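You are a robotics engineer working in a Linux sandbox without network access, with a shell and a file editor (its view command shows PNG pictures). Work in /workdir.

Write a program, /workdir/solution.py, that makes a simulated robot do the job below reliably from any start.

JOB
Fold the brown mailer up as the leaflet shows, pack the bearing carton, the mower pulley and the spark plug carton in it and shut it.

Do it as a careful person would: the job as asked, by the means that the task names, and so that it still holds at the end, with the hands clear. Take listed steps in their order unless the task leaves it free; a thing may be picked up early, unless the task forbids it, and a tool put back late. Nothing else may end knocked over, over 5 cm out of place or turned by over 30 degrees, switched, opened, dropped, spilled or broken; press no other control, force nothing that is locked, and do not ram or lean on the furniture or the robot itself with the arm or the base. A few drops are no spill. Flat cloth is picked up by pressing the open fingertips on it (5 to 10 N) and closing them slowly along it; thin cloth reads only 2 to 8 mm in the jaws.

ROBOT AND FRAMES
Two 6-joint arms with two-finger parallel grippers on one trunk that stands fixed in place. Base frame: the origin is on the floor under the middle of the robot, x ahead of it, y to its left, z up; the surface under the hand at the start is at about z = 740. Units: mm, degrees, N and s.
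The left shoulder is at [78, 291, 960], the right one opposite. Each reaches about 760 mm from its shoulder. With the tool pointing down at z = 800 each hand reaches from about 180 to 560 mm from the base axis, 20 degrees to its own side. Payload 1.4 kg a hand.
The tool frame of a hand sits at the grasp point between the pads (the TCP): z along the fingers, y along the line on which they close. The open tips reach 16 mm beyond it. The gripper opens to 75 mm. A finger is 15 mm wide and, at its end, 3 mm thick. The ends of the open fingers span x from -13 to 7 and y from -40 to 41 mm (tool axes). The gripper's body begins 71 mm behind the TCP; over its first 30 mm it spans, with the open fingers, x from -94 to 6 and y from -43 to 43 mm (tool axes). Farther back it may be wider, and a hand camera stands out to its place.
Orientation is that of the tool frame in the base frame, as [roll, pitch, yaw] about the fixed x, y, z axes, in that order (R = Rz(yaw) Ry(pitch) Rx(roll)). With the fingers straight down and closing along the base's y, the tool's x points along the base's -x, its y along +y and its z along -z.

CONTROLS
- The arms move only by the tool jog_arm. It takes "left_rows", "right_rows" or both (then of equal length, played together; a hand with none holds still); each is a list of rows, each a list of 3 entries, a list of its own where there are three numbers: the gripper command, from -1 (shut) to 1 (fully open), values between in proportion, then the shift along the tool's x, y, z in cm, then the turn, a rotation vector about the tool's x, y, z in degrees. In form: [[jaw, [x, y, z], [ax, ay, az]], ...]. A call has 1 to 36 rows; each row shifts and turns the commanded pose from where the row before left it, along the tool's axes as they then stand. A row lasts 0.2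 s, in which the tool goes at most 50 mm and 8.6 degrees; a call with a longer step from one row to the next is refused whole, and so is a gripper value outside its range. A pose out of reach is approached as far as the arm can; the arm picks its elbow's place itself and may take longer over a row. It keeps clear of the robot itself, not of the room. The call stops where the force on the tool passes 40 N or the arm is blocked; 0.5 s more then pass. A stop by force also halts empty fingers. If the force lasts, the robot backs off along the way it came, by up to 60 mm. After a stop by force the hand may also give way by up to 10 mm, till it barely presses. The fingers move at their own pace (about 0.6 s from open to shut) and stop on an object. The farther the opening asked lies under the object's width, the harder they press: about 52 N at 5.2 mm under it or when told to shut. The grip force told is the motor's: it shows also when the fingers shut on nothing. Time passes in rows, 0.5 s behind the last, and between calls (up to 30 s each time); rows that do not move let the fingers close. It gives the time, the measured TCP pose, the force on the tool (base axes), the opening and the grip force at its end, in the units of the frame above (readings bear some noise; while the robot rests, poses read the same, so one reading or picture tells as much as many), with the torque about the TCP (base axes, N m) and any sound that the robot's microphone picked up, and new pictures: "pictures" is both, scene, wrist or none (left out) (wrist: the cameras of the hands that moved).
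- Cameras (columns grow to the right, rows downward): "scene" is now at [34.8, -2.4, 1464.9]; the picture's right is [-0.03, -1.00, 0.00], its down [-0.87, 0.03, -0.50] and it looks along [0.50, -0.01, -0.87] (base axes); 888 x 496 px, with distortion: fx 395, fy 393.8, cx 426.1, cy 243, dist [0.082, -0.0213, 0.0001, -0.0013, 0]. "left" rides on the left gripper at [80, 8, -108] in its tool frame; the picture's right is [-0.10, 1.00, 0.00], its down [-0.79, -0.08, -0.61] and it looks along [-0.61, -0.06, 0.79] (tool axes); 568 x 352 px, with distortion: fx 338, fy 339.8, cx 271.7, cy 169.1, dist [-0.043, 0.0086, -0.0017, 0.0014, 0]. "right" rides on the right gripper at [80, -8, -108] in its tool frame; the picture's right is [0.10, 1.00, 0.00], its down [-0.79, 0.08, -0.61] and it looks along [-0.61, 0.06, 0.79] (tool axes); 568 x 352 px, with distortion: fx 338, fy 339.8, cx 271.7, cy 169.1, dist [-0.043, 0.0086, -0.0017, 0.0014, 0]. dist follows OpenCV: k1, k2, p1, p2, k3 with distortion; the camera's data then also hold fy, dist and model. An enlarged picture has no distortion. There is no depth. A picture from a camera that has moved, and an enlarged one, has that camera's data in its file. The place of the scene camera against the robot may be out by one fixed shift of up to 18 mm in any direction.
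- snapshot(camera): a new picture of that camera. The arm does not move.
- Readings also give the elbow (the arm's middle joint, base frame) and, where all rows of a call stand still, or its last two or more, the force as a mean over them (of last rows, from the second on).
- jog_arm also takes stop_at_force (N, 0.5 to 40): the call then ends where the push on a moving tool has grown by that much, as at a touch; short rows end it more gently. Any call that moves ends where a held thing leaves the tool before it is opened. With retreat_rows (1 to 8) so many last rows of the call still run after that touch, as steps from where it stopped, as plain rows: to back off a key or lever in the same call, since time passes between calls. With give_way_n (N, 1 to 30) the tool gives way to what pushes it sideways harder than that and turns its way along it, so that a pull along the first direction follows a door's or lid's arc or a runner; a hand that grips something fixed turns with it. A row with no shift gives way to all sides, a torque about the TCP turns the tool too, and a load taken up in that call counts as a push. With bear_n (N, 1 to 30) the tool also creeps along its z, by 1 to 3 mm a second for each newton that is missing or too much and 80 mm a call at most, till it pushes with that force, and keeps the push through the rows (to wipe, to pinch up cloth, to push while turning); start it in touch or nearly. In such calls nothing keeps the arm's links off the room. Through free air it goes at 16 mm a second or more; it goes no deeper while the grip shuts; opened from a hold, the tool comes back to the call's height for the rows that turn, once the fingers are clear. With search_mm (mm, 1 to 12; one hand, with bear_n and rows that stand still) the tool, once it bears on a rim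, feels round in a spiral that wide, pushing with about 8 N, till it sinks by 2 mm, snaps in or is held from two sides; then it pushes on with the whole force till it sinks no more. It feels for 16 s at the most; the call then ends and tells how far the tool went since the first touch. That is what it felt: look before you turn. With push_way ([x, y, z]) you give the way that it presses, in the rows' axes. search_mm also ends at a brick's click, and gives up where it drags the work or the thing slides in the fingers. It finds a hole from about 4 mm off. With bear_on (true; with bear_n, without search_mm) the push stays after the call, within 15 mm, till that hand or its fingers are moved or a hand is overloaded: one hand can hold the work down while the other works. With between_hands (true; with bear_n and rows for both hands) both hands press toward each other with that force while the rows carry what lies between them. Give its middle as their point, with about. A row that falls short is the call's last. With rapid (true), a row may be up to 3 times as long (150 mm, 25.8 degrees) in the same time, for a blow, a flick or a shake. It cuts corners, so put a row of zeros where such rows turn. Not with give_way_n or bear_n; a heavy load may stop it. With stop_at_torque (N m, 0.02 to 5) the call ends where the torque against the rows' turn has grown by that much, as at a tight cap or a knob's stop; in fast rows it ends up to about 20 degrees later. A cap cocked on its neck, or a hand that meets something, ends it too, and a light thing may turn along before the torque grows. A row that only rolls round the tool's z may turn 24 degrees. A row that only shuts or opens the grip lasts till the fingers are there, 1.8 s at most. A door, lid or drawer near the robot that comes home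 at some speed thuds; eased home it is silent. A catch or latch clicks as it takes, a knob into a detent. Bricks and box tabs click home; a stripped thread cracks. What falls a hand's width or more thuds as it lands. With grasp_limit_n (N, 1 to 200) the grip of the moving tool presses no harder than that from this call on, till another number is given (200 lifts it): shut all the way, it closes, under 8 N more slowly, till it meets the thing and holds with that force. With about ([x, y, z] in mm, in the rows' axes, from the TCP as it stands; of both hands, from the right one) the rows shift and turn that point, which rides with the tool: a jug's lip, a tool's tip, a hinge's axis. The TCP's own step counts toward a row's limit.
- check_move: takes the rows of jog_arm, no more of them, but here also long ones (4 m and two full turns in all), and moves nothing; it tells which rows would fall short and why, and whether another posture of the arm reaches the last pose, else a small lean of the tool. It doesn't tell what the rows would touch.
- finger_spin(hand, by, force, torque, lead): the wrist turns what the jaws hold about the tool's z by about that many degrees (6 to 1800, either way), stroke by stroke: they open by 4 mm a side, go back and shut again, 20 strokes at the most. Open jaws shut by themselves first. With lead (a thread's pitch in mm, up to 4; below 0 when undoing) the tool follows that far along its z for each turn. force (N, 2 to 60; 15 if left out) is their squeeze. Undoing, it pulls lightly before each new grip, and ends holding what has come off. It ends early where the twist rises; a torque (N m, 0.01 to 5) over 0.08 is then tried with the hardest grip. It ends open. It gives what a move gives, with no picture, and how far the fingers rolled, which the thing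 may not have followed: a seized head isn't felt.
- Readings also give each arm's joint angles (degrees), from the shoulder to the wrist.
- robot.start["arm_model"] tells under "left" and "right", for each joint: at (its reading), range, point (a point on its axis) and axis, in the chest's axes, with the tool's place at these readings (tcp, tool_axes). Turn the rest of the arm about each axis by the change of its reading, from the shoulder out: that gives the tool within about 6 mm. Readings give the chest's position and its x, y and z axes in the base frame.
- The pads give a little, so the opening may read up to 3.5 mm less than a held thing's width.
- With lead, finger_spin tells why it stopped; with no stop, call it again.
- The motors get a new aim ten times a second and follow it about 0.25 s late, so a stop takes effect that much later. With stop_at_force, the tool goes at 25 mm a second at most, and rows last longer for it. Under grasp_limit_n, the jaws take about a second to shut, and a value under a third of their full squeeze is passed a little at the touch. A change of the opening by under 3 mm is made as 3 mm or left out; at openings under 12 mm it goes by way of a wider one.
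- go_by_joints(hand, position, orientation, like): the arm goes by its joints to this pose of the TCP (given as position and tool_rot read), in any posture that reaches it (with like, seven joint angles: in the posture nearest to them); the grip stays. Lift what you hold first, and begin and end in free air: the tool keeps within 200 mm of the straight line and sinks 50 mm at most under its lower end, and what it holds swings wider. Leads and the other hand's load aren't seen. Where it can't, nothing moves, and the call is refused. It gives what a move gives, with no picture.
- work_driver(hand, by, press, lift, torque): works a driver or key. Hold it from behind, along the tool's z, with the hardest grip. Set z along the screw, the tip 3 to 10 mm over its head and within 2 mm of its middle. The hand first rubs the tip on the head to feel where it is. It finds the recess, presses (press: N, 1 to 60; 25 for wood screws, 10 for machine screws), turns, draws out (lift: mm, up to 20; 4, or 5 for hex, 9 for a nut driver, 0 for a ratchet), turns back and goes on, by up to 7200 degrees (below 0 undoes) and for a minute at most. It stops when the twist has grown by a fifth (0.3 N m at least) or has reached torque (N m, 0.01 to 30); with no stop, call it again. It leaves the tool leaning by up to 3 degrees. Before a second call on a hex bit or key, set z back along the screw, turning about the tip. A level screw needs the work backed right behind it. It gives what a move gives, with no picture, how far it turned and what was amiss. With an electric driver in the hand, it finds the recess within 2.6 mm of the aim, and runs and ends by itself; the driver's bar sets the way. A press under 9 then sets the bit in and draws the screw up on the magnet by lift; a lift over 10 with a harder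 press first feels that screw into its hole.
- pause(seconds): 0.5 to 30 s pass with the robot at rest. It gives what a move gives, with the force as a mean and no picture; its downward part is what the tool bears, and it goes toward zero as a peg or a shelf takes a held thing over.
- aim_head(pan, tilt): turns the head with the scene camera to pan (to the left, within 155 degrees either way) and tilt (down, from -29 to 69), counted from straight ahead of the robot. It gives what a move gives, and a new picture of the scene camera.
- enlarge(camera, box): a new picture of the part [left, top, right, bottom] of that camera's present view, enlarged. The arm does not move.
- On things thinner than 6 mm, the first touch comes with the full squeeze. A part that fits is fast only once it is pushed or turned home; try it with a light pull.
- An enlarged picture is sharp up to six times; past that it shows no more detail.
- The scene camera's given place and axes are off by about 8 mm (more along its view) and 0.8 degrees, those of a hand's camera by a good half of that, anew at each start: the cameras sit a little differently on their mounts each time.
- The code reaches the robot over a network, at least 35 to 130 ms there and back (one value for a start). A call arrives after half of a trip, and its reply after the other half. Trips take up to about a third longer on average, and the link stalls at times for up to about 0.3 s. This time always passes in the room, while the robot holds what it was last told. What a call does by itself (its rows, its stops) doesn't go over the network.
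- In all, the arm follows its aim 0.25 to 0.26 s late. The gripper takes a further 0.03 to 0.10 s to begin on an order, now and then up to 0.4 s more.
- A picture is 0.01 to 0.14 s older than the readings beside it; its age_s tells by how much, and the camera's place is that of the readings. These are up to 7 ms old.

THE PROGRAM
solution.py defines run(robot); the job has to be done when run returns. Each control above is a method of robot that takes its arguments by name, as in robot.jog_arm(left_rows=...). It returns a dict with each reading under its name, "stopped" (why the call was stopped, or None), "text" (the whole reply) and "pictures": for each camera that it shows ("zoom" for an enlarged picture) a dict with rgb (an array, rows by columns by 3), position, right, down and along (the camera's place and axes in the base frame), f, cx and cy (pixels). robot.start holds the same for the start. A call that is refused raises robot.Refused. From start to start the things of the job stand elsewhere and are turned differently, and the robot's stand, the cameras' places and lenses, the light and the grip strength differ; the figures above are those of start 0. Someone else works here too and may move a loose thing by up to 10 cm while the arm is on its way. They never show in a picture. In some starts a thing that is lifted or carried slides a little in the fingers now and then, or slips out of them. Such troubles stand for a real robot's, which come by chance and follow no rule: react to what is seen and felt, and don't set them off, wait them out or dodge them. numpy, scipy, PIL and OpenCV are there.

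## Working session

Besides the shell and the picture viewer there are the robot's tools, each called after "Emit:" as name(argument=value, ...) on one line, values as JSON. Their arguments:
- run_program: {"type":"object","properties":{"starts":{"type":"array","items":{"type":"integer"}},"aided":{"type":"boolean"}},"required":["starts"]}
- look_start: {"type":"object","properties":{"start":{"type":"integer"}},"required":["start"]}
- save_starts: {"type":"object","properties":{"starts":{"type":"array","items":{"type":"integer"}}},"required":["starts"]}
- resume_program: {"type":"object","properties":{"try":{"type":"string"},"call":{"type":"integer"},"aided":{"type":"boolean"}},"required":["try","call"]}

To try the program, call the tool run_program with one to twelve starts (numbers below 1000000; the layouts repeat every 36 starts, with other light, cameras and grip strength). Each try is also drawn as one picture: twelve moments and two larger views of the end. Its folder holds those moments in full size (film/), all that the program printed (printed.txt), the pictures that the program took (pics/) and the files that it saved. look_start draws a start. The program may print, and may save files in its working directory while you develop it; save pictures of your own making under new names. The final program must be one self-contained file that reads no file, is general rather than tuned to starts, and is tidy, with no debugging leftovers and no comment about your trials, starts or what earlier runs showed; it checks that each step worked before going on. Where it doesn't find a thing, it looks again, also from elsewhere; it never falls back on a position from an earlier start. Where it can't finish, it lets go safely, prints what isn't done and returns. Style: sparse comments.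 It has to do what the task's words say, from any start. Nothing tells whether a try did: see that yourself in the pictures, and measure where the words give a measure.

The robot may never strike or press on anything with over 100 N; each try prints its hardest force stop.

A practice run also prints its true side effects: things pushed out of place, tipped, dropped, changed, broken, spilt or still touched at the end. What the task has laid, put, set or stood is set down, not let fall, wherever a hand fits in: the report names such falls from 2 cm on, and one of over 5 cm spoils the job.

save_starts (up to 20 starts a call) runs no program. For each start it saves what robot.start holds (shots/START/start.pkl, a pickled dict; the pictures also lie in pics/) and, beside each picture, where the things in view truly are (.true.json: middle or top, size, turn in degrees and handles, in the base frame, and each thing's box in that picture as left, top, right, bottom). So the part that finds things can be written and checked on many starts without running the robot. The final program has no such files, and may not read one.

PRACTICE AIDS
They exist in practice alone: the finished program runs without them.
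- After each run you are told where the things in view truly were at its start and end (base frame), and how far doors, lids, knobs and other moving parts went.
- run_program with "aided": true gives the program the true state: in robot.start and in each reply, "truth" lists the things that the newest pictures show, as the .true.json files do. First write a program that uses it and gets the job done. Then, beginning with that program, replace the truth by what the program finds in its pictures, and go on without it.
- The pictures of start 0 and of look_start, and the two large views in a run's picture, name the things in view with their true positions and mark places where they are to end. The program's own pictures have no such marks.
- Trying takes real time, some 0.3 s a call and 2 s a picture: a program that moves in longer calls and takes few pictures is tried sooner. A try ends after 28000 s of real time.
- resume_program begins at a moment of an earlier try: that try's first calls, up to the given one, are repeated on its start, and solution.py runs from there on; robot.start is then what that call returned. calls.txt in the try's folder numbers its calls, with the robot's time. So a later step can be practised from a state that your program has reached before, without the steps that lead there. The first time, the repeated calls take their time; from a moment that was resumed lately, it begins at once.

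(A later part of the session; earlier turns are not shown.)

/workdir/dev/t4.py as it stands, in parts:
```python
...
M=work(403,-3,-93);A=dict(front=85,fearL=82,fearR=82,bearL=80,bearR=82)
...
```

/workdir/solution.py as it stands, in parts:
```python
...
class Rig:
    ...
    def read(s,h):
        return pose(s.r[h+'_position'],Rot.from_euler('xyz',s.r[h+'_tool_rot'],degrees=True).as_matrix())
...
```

View /workdir/runs/045_start7/film.png

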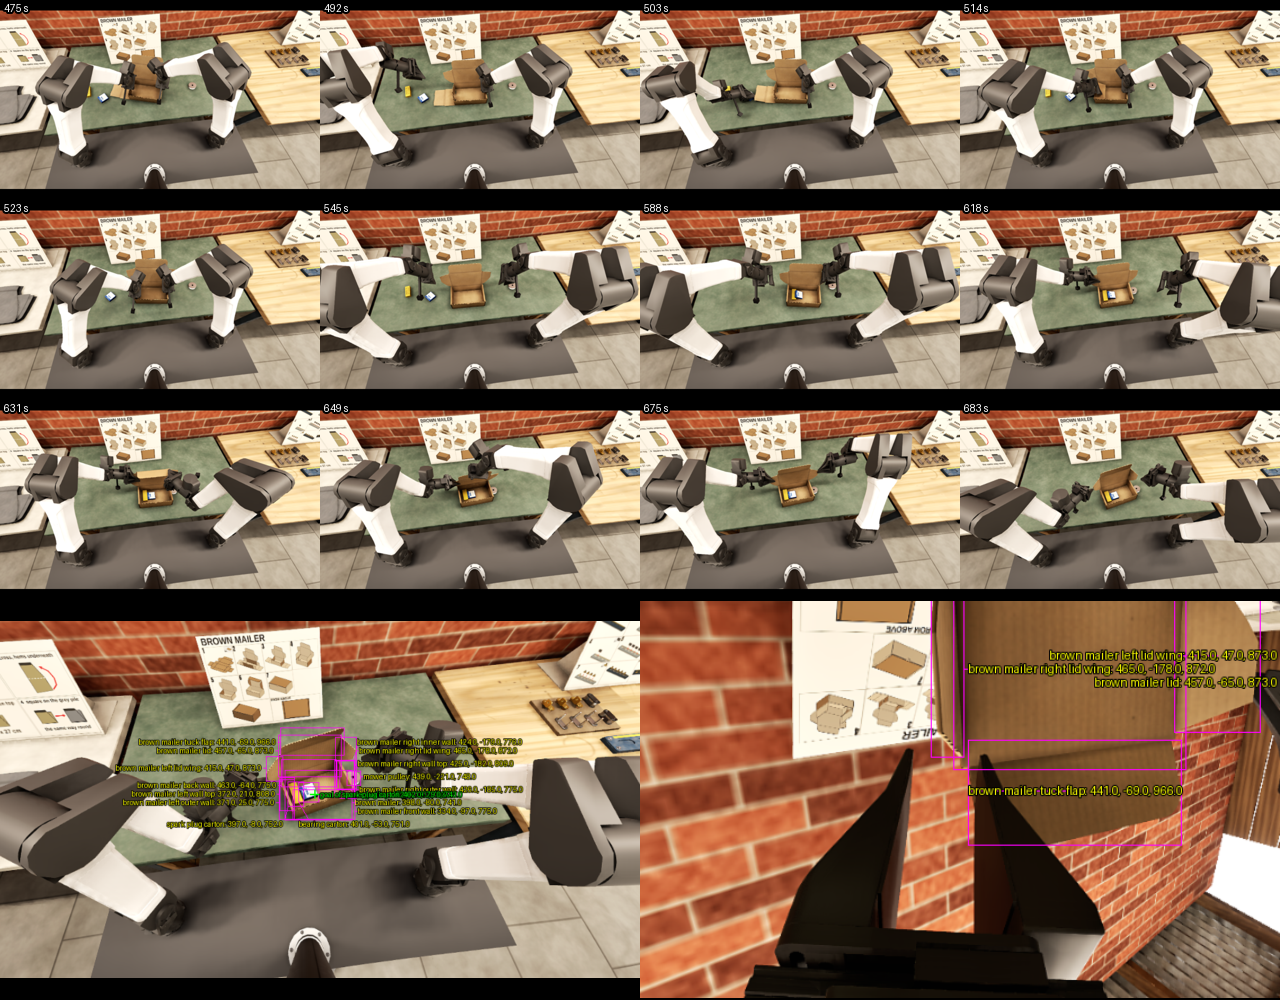

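```bash
cd /workdir
mkdir -p src; cat > src/core.py <<'E'
"""Fold the roll-end mailer, pack three things in it and shut it."""
import re

import cv2
import numpy as np
from scipy.optimize import least_squares
from scipy.spatial.transform import Rotation

HANDS = ('left', 'right')
TABLE = 740.0
TIP = np.array([2.0, 0.0, 16.0])


class Failed(Exception):
    pass


# ---------------------------------------------------------------- geometry

def sind(a):
    return np.sin(np.radians(a))


def cosd(a):
    return np.cos(np.radians(a))


def wrap(a):
    return (a + 180) % 360 - 180


def norm(v):
    return float(np.linalg.norm(v))


def capped(v, limit):
    return v * min(1.0, limit / max(norm(v), 1e-9))


def rotv(v):
    return cv2.Rodrigues(np.radians(np.asarray(v, float)))[0]


def rvec(R):
    return np.degrees(Rotation.from_matrix(R).as_rotvec())


def rx(a):
    return rotv([a, 0, 0])


def ry(a):
    return rotv([0, a, 0])


def rz(a):
    return rotv([0, 0, a])


def pose(p, R=np.eye(3)):
    T = np.eye(4)
    T[:3, :3], T[:3, 3] = R, p
    return T


def inv(T):
    return pose(-T[:3, :3].T @ T[:3, 3], T[:3, :3].T)


def apply(T, p):
    return np.asarray(p, float) @ T[:3, :3].T + T[:3, 3]


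def about(p, R):
    return pose(p - R @ np.asarray(p, float), R)


def up(z):
    return pose([0, 0, z])


def back(d):
    return pose([0, 0, -d])


def lerp(A, B, t):
    return pose(A[:3, 3] + t * (B[:3, 3] - A[:3, 3]), A[:3, :3] @ rotv(t * rvec(A[:3, :3].T @ B[:3, :3])))


def gap(A, B):
    return norm(B[:3, 3] - A[:3, 3]), norm(rvec(A[:3, :3].T @ B[:3, :3]))


def on_table(x, y, yaw):
    return pose([x, y, TABLE], rz(yaw))


def yaw_of(T):
    return float(np.degrees(np.arctan2(T[1, 0], T[0, 0])))


def tool(tip, along, camera, offset=0.0):
    """Tool pose that has its fingertips (or a point beside them) at tip."""
    z = np.asarray(along, float) / norm(along)
    x = camera - z * (z @ camera)
    x /= norm(x)
    R = np.c_[x, np.cross(z, x), z]
    return pose(tip - R @ (TIP + [0, offset, 0]), R)


def sided(hand, T):
    """Poses are written for the right hand and mirrored for the left."""
    return T if hand == 'right' else np.diag([-1.0, 1, 1, 1]) @ T @ np.diag([1.0, -1, 1, 1])


def other(hand):
    return 'left' if hand == 'right' else 'right'


# ---------------------------------------------------------------- arm model

LOW = np.array([-148, -88, 22, -88, 2, -118.0])
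HIGH = np.array([173, 118, 175, 88, 178, 118.0])
STIFFNESS = np.radians([80, 80, 80, 10, 10, 10.0]) * 1000
FLANGE = np.array([[0, 0, 1], [0, 1, 0], [-1, 0, 0.0]])
FOREARM = np.hypot(245, 60)


def forward(hand, q):
    s = 1 if hand == 'left' else -1
    R = rz(-s * q[0])
    p = np.array([60, 300 * s, 960.0]) + R @ [20, 0, 0]
    for turn, link in ((q[1], [0, 0, 264]), (q[2] - 90, [245, 0, 60]), (q[3], [74, 0, 0])):
        R = R @ ry(turn)
        p = p + R @ link
    R = R @ rz(s * (q[4] - 90)) @ rx(-s * q[5])
    return pose(p + R @ [166.3, 0, -44], R @ FLANGE)


def joints(hand, T):
    s = 1 if hand == 'left' else -1
    d = apply(T, [-44, 0, -166.3]) - [60, 300 * s, 960]
    heading = np.degrees(np.arctan2(d[1], d[0]))
    N = rz(-heading) @ T[:3, :3] @ FLANGE.T
    yaw = np.degrees(np.arcsin(np.clip(N[1, 0], -1, 1)))
    pitch = (np.degrees(np.arctan2(-N[2, 0], N[0, 0])) + 120) % 360 - 120
    N = (ry(pitch) @ rz(yaw)).T @ N
    c = rz(-heading) @ d - [20, 0, 0] - ry(pitch) @ [74, 0, 0]
    bend = np.arccos(np.clip((c[0] ** 2 + c[2] ** 2 - 264 ** 2 - FOREARM ** 2) / (528 * FOREARM), -1, 1))
    q1 = np.degrees(np.arctan2(c[0], c[2]) - np.arctan2(FOREARM * np.sin(bend), 264 + FOREARM * np.cos(bend)))
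    q2 = np.degrees(bend + np.arctan2(60, 245))
    return np.array([-s * heading, q1, q2, pitch - q1 - q2 + 90, 90 + s * yaw,
                     -s * np.degrees(np.arctan2(N[2, 1], N[1, 1]))])


def margin(hand, T):
    q = joints(hand, T)
    return float(min((q - LOW).min(), (HIGH - q).min()))


def reachable(hand, T, room=3.0):
    """The nearest pose within the joint limits; the tips' place counts most."""
    if margin(hand, T) >= room:
        return T

    def miss(q):
        U = forward(hand, q)
        return np.r_[apply(U - T, TIP), 0.8 * rvec(U[:3, :3].T @ T[:3, :3])]
    start = np.clip(joints(hand, T), LOW + room + 0.1, HIGH - room - 0.1)
    return forward(hand, least_squares(miss, start, bounds=(LOW + room, HIGH - room), max_nfev=25).x)


def loaded(hand, T, force, at=TIP):
    """The command under which the soft arm stands at T while it exerts force."""
    q = joints(hand, reachable(hand, T))
    U = forward(hand, q)
    lever = np.array([apply(forward(hand, q + d) - U, at) for d in np.eye(6) * 0.01]) * np.degrees(100)
    return forward(hand, q + lever @ force / STIFFNESS)


# ---------------------------------------------------------------- motion

class Arms:
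    """Plays paths of (pose, opening in mm) and keeps track of the commanded poses."""

    def __init__(self, robot):
        self.robot, self.reply = robot, dict(robot.start)
        self.aim = {h: self.pose(h) for h in HANDS}
        self.jaws = {h: self.width(h) for h in HANDS}
        self.clicks = 0

    def pose(self, hand):
        turn = Rotation.from_euler('xyz', self.reply[hand + '_tool_rot'], degrees=True)
        return pose(self.reply[hand + '_position'], turn.as_matrix())

    def tip(self, hand):
        return apply(self.pose(hand), TIP)

    def width(self, hand):
        return self.reply[hand + '_grip_width']

    def call(self, name, **args):
        reply = getattr(self.robot, name)(**args)
        self.reply.update(reply)
        self.clicks += sum(line.count('click') for line in reply['text'].split('\n') if line.startswith('heard'))
        return reply

    def wait(self, seconds):
        self.call('pause', seconds=seconds)

    def play(self, paths, **options):
        """Returns False if the robot could not go all the way."""
        count = max(len(p) for p in paths.values())
        steps = [{h: p[min(i, len(p) - 1)] for h, p in paths.items()} for i in range(count)]
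        steps = [{h: (reachable(h, T), jaws) for h, (T, jaws) in step.items()} for step in steps]
        setbacks = 0
        while steps:
            batch, owner, last = [], [], self.aim
            for i, step in enumerate(steps):
                n = int(max(max(d / 45, a / 8.3) for d, a in (gap(last[h], T) for h, (T, _) in step.items()))) + 1
                batch += [{h: (lerp(last[h], T, (k + 1) / n), j) for h, (T, j) in step.items()} for k in range(n)]
                owner += [i + (k == n - 1) for k in range(n)]
                last = {**last, **{h: T for h, (T, _) in step.items()}}
                if len(batch) >= 36:
                    break
            batch, before = batch[:36], dict(self.aim)
            rows = {h + '_rows': [] for h in batch[0]}
            for step in batch:
                for h, (T, jaws) in step.items():
                    D = inv(self.aim[h]) @ T
                    rows[h + '_rows'].append([float(np.clip(jaws / 37.5 - 1, -1, 1)),
                                              (D[:3, 3] / 10).tolist(), rvec(D[:3, :3]).tolist()])
                    self.aim[h], self.jaws[h] = T, jaws
            reply = self.call('jog_arm', **rows, **options)
            short = re.search(r'can: rows? (\d+)', reply['text'])
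            done = len(batch)
            if reply['stopped']:
                held = {h: (self.aim[h], self.jaws[h]) for h in HANDS}
                self.aim = {h: self.pose(h) for h in HANDS}
                row = re.search(r'row (\d+)', reply['stopped'])
                if 'left the tool' not in reply['stopped'] or not row or setbacks > 5:
                    return False
                done, setbacks = int(row[1]) - 1, setbacks + 1
                steps = [{**held, **step} for step in steps]
            elif short:
                done, setbacks = int(short[1]), setbacks + 1
                for h in batch[0]:
                    k = done - 1 - (h + ' hand out of reach' in reply['text'])
                    self.aim[h] = batch[k][h][0] if k >= 0 else before[h]
                if setbacks > 3:
                    return False
                done = min(done + 2, len(batch))
            steps = steps[owner[done - 1] if done else 0:]
        return setbacks == 0

    def line(self, hand, goals, jaws=None, mm=35, deg=8):
        A, path = self.aim[hand], []
        for B in goals if isinstance(goals, list) else [goals]:
            d, a = gap(A, B)
            n = int(max(d / mm, a / deg)) + 1
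            path += [(lerp(A, B, (i + 1) / n), self.jaws[hand] if jaws is None else jaws) for i in range(n)]
            A = B
        return path

    def move(self, goals, jaws=None, mm=35, deg=8, **options):
        return self.play({h: self.line(h, T, jaws, mm, deg) for h, T in goals.items()}, **options)

    def travel(self, goals, jaws=None):
        """Through free air: the tips go straight, the wrist turns the way that its joints allow."""
        paths = {}
        for h, stops in goals.items():
            A, paths[h] = self.aim[h], []
            for B in stops if isinstance(stops, list) else [stops]:
                B = reachable(h, B)
                qa, qb = joints(h, A), joints(h, B)
                n = int(max(gap(A, B)[0] / 38, np.abs(qb - qa).max() / 7.5)) + 1
                for t in np.linspace(0, 1, n + 1)[1:]:
                    R = forward(h, qa + t * (qb - qa))[:3, :3]
                    tip = apply(A + t * (B - A), TIP)
                    paths[h].append((pose(tip - R @ TIP, R), self.jaws[h] if jaws is None else jaws))
                A = B
        done = self.play(paths)
        self.settle(goals, 60)
        return done

    def settle(self, hands, limit=5.0):
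        """Take out the sag of resting hands; later paths keep the correction."""
        want = {h: self.aim[h] for h in hands}
        for _ in range(2):
            fix = {}
            for h, T in want.items():
                U, C = self.pose(h), self.aim[h]
                shift, turn = apply(T - U, TIP), rvec(T[:3, :3] @ U[:3, :3].T)
                if norm(shift) > 2 or norm(turn) > 1.5:
                    fix[h] = pose(capped(0.8 * shift, limit / 2)) @ about(apply(C, TIP), rotv(capped(0.8 * turn, limit / 4))) @ C
            if fix:
                self.move(fix)
        self.aim.update(want)

    def grip(self, hands, jaws=0.0, rows=3, **options):
        return self.play({h: [(self.aim[h], jaws)] * rows for h in hands}, **options)
E
cat > src/card.py <<'E'


# ---------------------------------------------------------------- the mailer
# Its frame: u to the right, v towards the lid, w up, from the middle of its floor.

def both_sides(half):
    return half + [(-u, v) for u, v in half[::-1]]


def panels():
    """name: (parent, point on the crease, axis of the crease, outline on the flat blank)"""
    ear = [(105, 70), (163, 70), (167.3, 74.4), (167.3, 115.5), (142, 129.3), (105, 132)]
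    wing = [(97, 136.3), (106.5, 137.6), (115, 141.6), (124.6, 148.9), (136.8, 162.4), (147, 177.2),
            (154.6, 191.4), (154.6, 235.5), (97, 256)]
    inner = [(182.1, -64), (247.3, -60.7), (247.3, -50), (250.5, -47), (250.5, -23), (247.3, -20.5),
             (247.3, 20.5), (250.5, 23), (250.5, 47), (247.3, 50), (247.3, 60.7), (182.1, 64)]
    out = {
        'floor': (None, None, None, both_sides([(108.2, -66.5), (108.2, 66.5)])),
        'front': ('floor', (0, -66.5), (-1, 0),
                  both_sides([(3, -122.5), (8, -126), (11, -133.2), (105, -133.2), (105, -66.5)])),
        'back': ('floor', (0, 66.5), (1, 0), both_sides([(105, 66.5), (105, 133.2)])),
        'lid': ('back', (0, 133.2), (1, 0), both_sides([(97, 133.2), (97, 263)])),
        'tuck': ('lid', (0, 263), (1, 0),
                 both_sides([(92.3, 263), (92.3, 301), (90.5, 310), (86, 316.5), (79, 321), (70, 322.7)]))}
    for hand, s in zip(HANDS, (-1, 1)):
        for name, parent, crease, outline in (
                ('front ear', 'front', 105, [(u, -v) for u, v in ear]),
                ('back ear', 'back', 105, ear),
                ('wing', 'lid', 97, wing),
                ('outer', 'floor', 108.2, [(108.2, -67.5), (175.3, -67.5), (175.3, 67.5), (108.2, 67.5)]),
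                ('top', hand + ' outer', 175.3, [(175.3, -64.3), (182.1, -64), (182.1, 64), (175.3, 64.3)]),
                ('inner', hand + ' top', 182.1, inner)):
            out[f'{hand} {name}'] = (parent, (s * crease, 0), (0, -s), [(s * u, v) for u, v in outline])
    return out


PANELS = panels()


def place(name, folds):
    """Takes points of a panel from the flat blank to the folded mailer."""
    parent, point, axis, _ = PANELS[name]
    if parent is None:
        return np.eye(4)
    return place(parent, folds) @ about([*point, 1.5], rotv(np.array([*axis, 0]) * folds.get(name, 0)))
E
cat > src/dbg.py <<'E'


import pickle
np.set_printoptions(precision=0,suppress=True,linewidth=200)
LOG=[];LAST={};TRUE={}
NM={'front wall':'front','back wall':'back','lid':'lid','tuck flap':'tuck'}
for _s in HANDS:NM.update({_s+' front ear':_s+' front ear',_s+' back ear':_s+' back ear',_s+' lid wing':_s+' wing',_s+' outer wall':_s+' outer',_s+' wall top':_s+' top',_s+' inner wall':_s+' inner'})
_call=Arms.call
def _logged(s,name,**k):
    r=_call(s,name,**k)
    x=[l for l in r['text'].split('\n') if l and not l.startswith(('left_','right_','clock','chest','head pan','stops so far')) and 'cx and cy' not in l and 'joints allow' not in l and l!='taken' and name!='enlarge']
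    if x:print(' >>',' | '.join(x).replace('out of reach, approached as far as the arm can','OOR').replace('; the commanded pose is now the measured one','').replace(' (1 is at the shoulder)','')[:150])
    for t in r.get('truth',[]):TRUE[t['name'].replace('brown mailer ','')]=t
    LOG.append((dict(s.aim),{k:v for k,v in s.reply.items() if k not in('pictures','text','arm_model')},name));pickle.dump(LOG,open('log.pkl','wb'))
    return r
Arms.call=_logged
def true_pose():
    m=TRUE['brown mailer'];return on_table(*m['centre'][:2],m['yaw'])
def true_folds():return {NM[n]:t['now'] for n,t in TRUE.items() if n in NM}
def note(s,tag,hands='',shot=True):
    if 'truth' not in s.robot.start:return print(tag,'%.0f'%s.reply['clock'])
    if shot:s.call('snapshot',camera='scene')
    m=TRUE['brown mailer'];M=true_pose();o='%s %.0f (%d,%d,%d %d/%d)'%(tag,s.reply['clock'],*m['centre'][:2],m['centre'][2]-741,m['yaw'],m['tilt'])
    for h in HANDS:
        if h[0] in hands:o+=' %s%s e%s w%.0f'%(h[0].upper(),apply(inv(M),s.tip(h)),M[:3,:3].T@apply(s.pose(h)-s.aim[h],TIP),s.width(h))
    for n,a in sorted(true_folds().items()):
        if abs(LAST.get(n,0)-a)>=1.5:LAST[n]=a;o+=' %s=%.0f'%(''.join(w[0] for w in n.split()) if ' ' in n else n,a)
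    print(re.sub(r'\[ +','[',' '.join(re.sub(r'\.(?=[ \]])','',o).split())))
Arms.note=note
E
cat > src/b.sh <<'E'
#!/bin/bash
cd /workdir; cat $(for f in "$@"; do echo src/$f.py; done) > solution.py; python3 -m py_compile solution.py
E
chmod +x src/b.sh; grep -n "54[0-9]\.[0-9] s" runs/045_start7/calls.txt; python - <<'E'
exec(open('/workdir/src/core.py').read())
import time
T=tool([400,-100,760],[0.2,0.1,-1],np.array([-1.,0,0]));q=joints('right',T);print(q,gap(forward('right',q),T))
t=time.time();U=reachable('right',tool([700,-100,960],[0,0,-1],np.array([-1.,0,0])));print(time.time()-t,apply(U,TIP),joints('right',U))
print(apply(loaded('right',T,[0,0,-10]),TIP))
E
```

```text
212:212 541.0 s jog_arm
213:213 542.4 s jog_arm
214:214 543.2 s jog_arm
215:215 545.2 s jog_arm
216:216 545.3 s snapshot
217:217 545.4 s snapshot
218:218 548.2 s jog_arm
219:219 549.0 s jog_arm
220:220 549.7 s jog_arm
[ 27.41740894  36.52883982 104.5968951   26.27123258  90.18599318
  27.96003984] (1.2710574864626038e-13, 3.741102805255487e-15)
0.016272306442260742 [ 693.4152592  -101.90423823  957.18221491] [16.11615697 62.16226627 25.         42.85474627 90.1350654  18.91767296]
[ 379.15299629 -115.23077926  737.24621953]
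```

```bash
cd /workdir; cat > src/j1.py <<'E'
FRONT = np.array([0.0, -1, 0])
def leaning(lean, tilt):
    return np.array([-sind(lean) * cosd(tilt), sind(tilt), -cosd(lean) * cosd(tilt)])
def finger(u, v, w, lean=0.0, tilt=25.0, offset=0.0):
    return tool([u, v, w], leaning(lean, tilt), FRONT, offset)
HOME=on_table(380,0,-90)
def park(g,hands=HANDS,via={}):
    g.travel({h:via.get(h,[])+[HOME@sided(h,finger(265,-40,170,15,15))] for h in hands})
def look(g):
    g.call('snapshot',camera='scene');return true_pose(),true_folds()
def item(g,name,u):
    M,_=look(g);t=TRUE[name];c=np.array(t['centre'][:2]);h='left' if c[1]>0 else 'right'
    wide=30 if 'spark' in name else 54
    def P(a,z):
        d=np.array([cosd(a),sind(a),0]);return tool([*c,TABLE+z],d*sind(27)-[0,0,cosd(27)],-d)
    cand=[t['yaw']+k for k in((0,180) if 'spark' in name else (0,90,180,270) if 'carton' in name else range(0,360,15))]
    a=max(cand,key=lambda a:margin(h,P(a,5))-abs(wrap(a))/10)
    g.travel({h:[P(a,130),P(a,45)]},min(75,wide+24))
    g.move({h:P(a,5)},mm=8);g.grip([h],rows=6,grasp_limit_n=12);g.note('got',h[0],0)
    D=lambda w:M@finger(u,6,w,0,27)
    g.move({h:P(a,100)},mm=20);g.travel({h:D(100)});g.note('over',h[0],0)
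    g.move({h:D(25)},mm=15);g.move({h:D(6)},mm=6);g.grip([h],wide+8);g.note('put',h[0],0);g.move({h:D(110)},mm=20,grasp_limit_n=200);park(g,[h])
    M,_=look(g);print(name,apply(inv(M),TRUE[name]['centre']))
def edgewise(name,F,u,h,f,w=1.5):
    return place(name,F)@tool([u,h,w],[-cosd(f),-sind(f),0],np.array([sind(f),-cosd(f),0]))
def endwise(name,F,u,v,f,w=1.5):
    return place(name,F)@tool([u,v,w],[-sind(f),-cosd(f),0],np.array([cosd(f),-sind(f),0]))
def pinch(g,Ts,k=30,d=45):
    g.travel({h:[up(30)@T@back(d+20),T@back(d)] for h,T in Ts.items()},k)
    g.move(Ts,mm=12);g.grip(Ts,rows=4)
def leave(g,hs,k=30,d=50):
    g.grip(hs,k);g.move({h:g.aim[h]@back(d) for h in hs},mm=15)
def tuck(g):
    M,F=look(g);F={'back':F['back'],'lid':F['lid']}
    L=lambda l:M@sided('left',edgewise('lid',{**F,'lid':l},84,178,14))
    H=lambda l:loaded('left',L(l),[0,0,-3])
    pinch(g,{'left':L(F['lid'])},30,80);g.note('L','l')
    g.move({'left':H(-8)},deg=3)
    G=lambda a:M@endwise('tuck',{**F,'lid':-8,'tuck':a},40,283,48)
    g.travel({'right':[G(0)@back(90),G(0)@back(62)]},44);g.move({'right':G(0)},mm=12);g.grip(['right'],rows=4);g.note('R','lr')
    g.move({'right':[G(a) for a in np.linspace(6,98,13)]},pictures='both');g.note('turned','lr')
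    g.move({'right':[G(a) for a in np.linspace(88,46,6)]});leave(g,['right'],30,60)
    g.move({'left':H(22)},deg=3);g.note('set','l');M,F2=look(g);F={**F,'lid':F2['lid']}
    def P(tau,N,dz=0):
        k=max(6,1.5+45*sind(tau));T=M@endwise('lid',F,30,263+45*cosd(tau),18,k/2)@back(dz)
        return loaded('right',T,-(M@place('lid',F))[:3,1]*N*sind(tau)),k+4*(tau<150)
    T,j=P(45,0,35);g.travel({'right':[up(30)@T,T]},j);g.note('above','r')
    g.play({'right':g.line('right',P(45,3)[0],j,8)+[P(a,6) for a in np.linspace(52,100,7)]},pictures='both');g.note('100','lr')
    g.play({'right':[P(a,6) for a in np.linspace(106,175,10)]+[(P(175,0)[0],0)]*3},pictures='both');g.note('sq','lr')
    g.wait(6)
    g.play({'right':[P(a,0) for a in np.linspace(170,90,10)]});g.move({'right':P(90,0,50)[0]},mm=20);park(g,['right'])
    g.move({'left':L(8)},deg=3);leave(g,['left'],30,85);g.note('tuck done')
def wings(g):
    M,F=look(g);F={'back':F['back'],'lid':F['lid']}
    G=lambda h,a:M@sided(h,edgewise('right wing',{**F,'right wing':a},122,195,14))
    pinch(g,{h:G(h,0) for h in HANDS},40,45);g.note('pinch','lr')
    g.move({h:[G(h,a) for a in np.linspace(6,94,13)] for h in HANDS},pictures='both');g.note('turned','lr')
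    g.move({h:[G(h,a) for a in np.linspace(86,46,6)] for h in HANDS});leave(g,HANDS,26,50);g.note('set');M,_=look(g)
    def P(h,ph,N,dz=0,l=F['lid']):
        k=max(6,1.5+37*sind(ph));T=M@sided(h,edgewise('lid',{**F,'lid':l},97+37*cosd(ph),195,14,k/2)@back(dz))
        return loaded(h,T,M[:3,0]*(N if h=='left' else -N)*sind(ph)),k+4*(ph<150)
    g.travel({h:P(h,46,0,45)[0] for h in HANDS},P('left',46,0)[1]);g.note('beside','lr')
    g.play({h:g.line(h,P(h,46,3)[0],None,8)+[P(h,a,6) for a in np.linspace(53,100,7)] for h in HANDS},pictures='both');g.note('100','lr')
    g.play({h:[P(h,a,6) for a in np.linspace(106,175,10)]+[(P(h,175,0)[0],0)]*3 for h in HANDS},pictures='both');g.note('sq','lr')
    g.play({h:[(loaded(h,P(h,175,0,0,l)[0],[0,0,-2]),0) for l in np.linspace(F['lid'],56,12)] for h in HANDS},pictures='both');g.note('tilted','lr')
    g.wait(6)
    g.play({h:[(P(h,175,0,0,l)[0],0) for l in np.linspace(52,36,4)]+[P(h,a,0,0,36) for a in np.linspace(170,90,10)] for h in HANDS})
    g.move({h:[P(h,90,0,45,36)[0],up(60)@P(h,90,0,60,36)[0]] for h in HANDS},mm=15);park(g);g.note('wings done')
def shut(g):
    M,F=look(g);F={'back':F['back'],'lid':F['lid'],'tuck':F['tuck']}
    def A(l,N,dz=0,h=100):
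        p=apply(place('lid',{**F,'lid':l}),[35,133.2+h,-dz]);return loaded('left',M@sided('left',finger(*p,25,5)),[0,0,-N])
    l=F['lid'];g.travel({'left':[up(50)@A(l,0,25),A(l,0,20)]},0)
    g.move({'left':[A(l,0)]+[A(a,np.interp(a,[l,55],[2,4.5])) for a in np.linspace(l+3,56,8)]},mm=8,pictures='both');g.note('56','l')
    for a in(62,68,74):g.move({'left':A(a,4.5)},mm=5,pictures='both');g.note(str(a),'l')
    g.move({'left':[A(a,5) for a in (78,82,86,90)]},mm=5,pictures='both');g.note('90','l')
    g.move({'left':A(90,14)},mm=5,pictures='both');g.note('pressed','l')
    g.move({'left':[A(90,0),A(90,0,70)]},mm=10);park(g,['left']);g.wait(3);g.note('end')
def run(robot):
    g=Arms(robot);park(g);g.note('start')
    for n,u in(('spark plug carton',0),('bearing carton',-52),('mower pulley',52)):item(g,n,u)
    tuck(g);wings(g);shut(g)
E
src/b.sh core card dbg j1
```

```text
(no output)
```

Emit:
resume_program(try="runs/045_start7", call=216, aided=true)

```text
start 7: the program ran to its end; ended at 762 s after 141 calls; force stops 2, the hardest at 46 N; side effects: none; picture: runs/046_start7/film.png
truly, at the start (base frame, mm): brown mailer middle [367.0, -46.0, 741.0], turned -90.0 degrees; bearing carton middle [418.0, 270.0, 748.0], turned 34.0 degrees; brown mailer inside top [371.0, -46.0, 743.0], turned -90.0 degrees; mower pulley middle [452.0, -342.0, 748.0], turned -23.0 degrees; spark plug carton middle [492.0, 403.0, 749.0], turned -170.0 degrees; brown mailer left inner wall middle [368.0, 169.0, 741.0], turned to 0.0 degrees (shut 90.0, open 0.0); brown mailer right front ear middle [268.0, -180.0, 741.0], turned to -0.0 degrees (shut 90.0, open 0.0); brown mailer right outer wall middle [367.0, -188.0, 741.0], turned to 0.0 degrees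 (shut 90.0, open 0.0); brown mailer front wall middle [268.0, -45.0, 741.0], turned to 0.0 degrees (shut 90.0, open 0.0); brown mailer left wall top middle [368.0, 133.0, 741.0], turned to 0.0 degrees (shut 90.0, open 0.0); brown mailer right wall top middle [366.0, -225.0, 741.0], turned to 0.0 degrees (shut 90.0, open 0.0); brown mailer left outer wall middle [368.0, 96.0, 741.0], turned to 0.0 degrees (shut 90.0, open 0.0); brown mailer left front ear middle [269.0, 90.0, 741.0], turned to -0.0 degrees (shut 90.0, open 0.0); brown mailer right inner wall middle [366.0, -261.0, 741.0], turned to 0.0 degrees (shut 90.0, open 0.0); brown mailer right back ear middle [465.0, -181.0, 741.0], turned to 0.0 degrees (shut 90.0, open 0.0); brown mailer back wall middle [467.0, -46.0, 741.0], turned to -0.0 degrees (shut 90.0, open 0.0)
truly, at the end (base frame, mm): brown mailer middle [257.0, 39.0, 742.0], turned -95.0 degrees; bearing carton middle [222.0, 85.0, 751.0], turned -5.0 degrees; brown mailer inside top [261.0, 39.0, 743.0], turned -95.0 degrees; mower pulley middle [442.0, -96.0, 748.0], turned -54.0 degrees; spark plug carton middle [234.0, 39.0, 752.0], turned 175.0 degrees; brown mailer left lid wing middle [300.0, 153.0, 869.0], turned to 37.3 degrees (shut 90.0, open 0.0); brown mailer left wall top middle [266.0, 144.0, 809.0], turned to 85.8 degrees (shut 90.0, open 0.0); brown mailer right lid wing middle [279.0, -79.0, 869.0], turned to 41.0 degrees (shut 90.0, open 0.0); brown mailer left outer wall middle [266.0, 147.0, 775.0], turned to 89.6 degrees (shut 90.0, open 0.0); brown mailer left inner wall middle [265.0, 140.0, 776.0], turned to 93.6 degrees (shut 90.0, open 0.0); brown mailer tuck flap middle [262.0, 38.0, 920.0], turned to 102.3 degrees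 (shut 90.0, open 0.0); brown mailer lid middle [305.0, 35.0, 871.0], turned to 13.3 degrees (shut 90.0, open 0.0); brown mailer right wall top middle [248.0, -66.0, 808.0], turned to 94.9 degrees (shut 90.0, open 0.0); brown mailer right back ear middle [283.0, -69.0, 773.0], turned to 89.6 degrees (shut 90.0, open 0.0); brown mailer right outer wall middle [247.0, -69.0, 775.0], turned to 89.6 degrees (shut 90.0, open 0.0); brown mailer right inner wall middle [248.0, -62.0, 775.0], turned to 84.5 degrees (shut 90.0, open 0.0)
truly, parts that move: brown mailer left inner wall turns from 90 (shut) to 0 (open) degrees: 0 at the start, 0 to 108.8 on the way, 93.6 at the end; brown mailer right front ear turns from 90 (shut) to 0 (open) degrees: -0 at the start, -0 to 90 on the way, 89.6 at the end; brown mailer right outer wall turns from 90 (shut) to 0 (open) degrees: 0 at the start, 0 to 90.4 on the way, 89.6 at the end; brown mailer front wall turns from 90 (shut) to 0 (open) degrees: 0 at the start, 0 to 89.5 on the way, 89.5 at the end; brown mailer left wall top turns from 90 (shut) to 0 (open) degrees: 0 at the start, 0 to 99.5 on the way, 85.8 at the end; brown mailer right wall top turns from 90 (shut) to 0 (open) degrees: 0 at the start, 0 to 96.3 on the way, 94.9 at the end; brown mailer left outer wall turns from 90 (shut) to 0 (open) degrees: 0 at the start, 0 to 90.4 on the way, 89.6 at the end; brown mailer left front ear turns from 90 (shut) to 0 (open) degrees: -0 at the start, -0 to 90 on the way, 89.6 at the end
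0
got 556 (389,-8,0 -92/0) L[-416 87 4] e[-1 -1 -1] w29 back=89 front=89
over 562 (393,-24,0 -96/0) L[-15 -0 98] e[1 -0 -2] w29
put 567 (393,-24,0 -96/0) L[-14 0 8] e[2 0 2] w38
spark plug carton [-3.  2. 12.]
got 581 (393,-24,0 -96/0) L[-277 11 2] e[-1 -0 -3] w54
over 586 (395,-27,0 -97/0) L[-55 2 99] e[0 -1 -1] w54
put 591 (396,-27,0 -97/0) L[-48 8 21] e[6 6 15] w62
bearing carton [-43.   8.  20.]
got 604 (396,-27,0 -97/0) R[306 96 6] e[-0 2 1] w54
over 611 (381,60,0 -92/0) R[138 18 99] e[-0 -1 -1] w54 lid=-2
put 615 (416,86,0 -81/0) R[133 3 65] e[-27 49 59] w62
mower pulley [136.  34.   8.]
L 629 (403,73,0 -89/0) L[-91 70 113] e[-4 3 0] w2 lid=2
R 639 (400,74,1 -90/0) L[-92 76 114] e[-0 6 16] w2 R[36 89 220] e[1 -6 4] w2 lw=2 lid=-4 tuck=-9
turned 642 (410,77,4 -86/3) L[-90 79 113] e[-6 12 16] w2 R[40 56 214] e[-4 -3 17] w2 lw=-1 lid=-0 tuck=92
set 650 (417,72,1 -83/0) L[-91 51 106] e[-3 11 11] w3 back=91 lw=-5 lid=20 tuck=0
above 655 (410,71,0 -85/0) R[41 -2 250] e[0 2 3] w38 tuck=23
100 658 (410,71,1 -85/0) L[-91 52 106] e[-1 8 11] w2 R[33 19 186] e[-6 9 33] w50 lid=23 tuck=103
sq 661 (410,71,0 -85/0) L[-91 53 106] e[-0 9 11] w2 R[33 36 149] e[5 -10 1] w8 lw=-3 tuck=172
tuck done 682 (413,65,0 -84/0) lw=-0 lid=9 tuck=103
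pinch 692 (411,59,2 -80/1) L[-123 61 129] e[0 -6 -0] w2 R[120 57 128] e[-0 8 -1] w2 lw=-4 rw=5
turned 695 (405,61,3 -78/1) L[-95 44 116] e[-1 -5 -9] w2 R[92 25 123] e[-4 -5 -2] w2 lw=88 rw=99
set 701 (406,59,0 -79/0) lw=43 lid=7 rw=49
beside 707 (406,59,0 -79/0) L[-166 40 138] e[1 -1 0] w32 R[165 40 138] e[-1 -1 0] w32
100 710 (407,61,1 -82/0) L[-97 38 131] e[-18 13 -4] w41 R[93 38 128] e[21 7 -7] w41 rw=90
sq 714 (410,50,1 -86/0) L[-83 51 130] e[-7 8 1] w6 R[46 64 127] e[3 7 -2] w0 lw=17 lid=13 rbe=90 rw=52
 >> stopped in row 12 (left hand): the force on the tool passed its limit at 46 N (the readings are from after the stop)
tilted 717 (403,32,21 -89/18) L[-84 1 145] e[0 0 0] w6 R[36 50 135] e[0 0 0] w0 li=94 lt=86 lid=25 ri=83 rt=96 rw=48
 >> stopped in row 3 (left hand): the force on the tool passed its limit at 45 N (the readings are from after the stop)
wings done 737 (349,26,1 -103/0) lw=37 lid=13 rw=41
56 744 (280,41,1 -92/0) L[-32 58 113] e[2 3 2] w0
62 745 (273,39,1 -95/0) L[-40 59 105] e[0 5 3] w0
68 747 (269,40,1 -93/0) L[-38 62 98] e[0 6 4] w0
74 748 (266,41,1 -92/0) L[-36 63 89] e[1 8 6] w0
90 750 (257,39,1 -95/0) L[-42 66 74] e[3 8 19] w0
pressed 752 (257,39,1 -95/0) L[-46 67 71] e[17 19 36] w0
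end 762 (257,39,1 -95/0)
```

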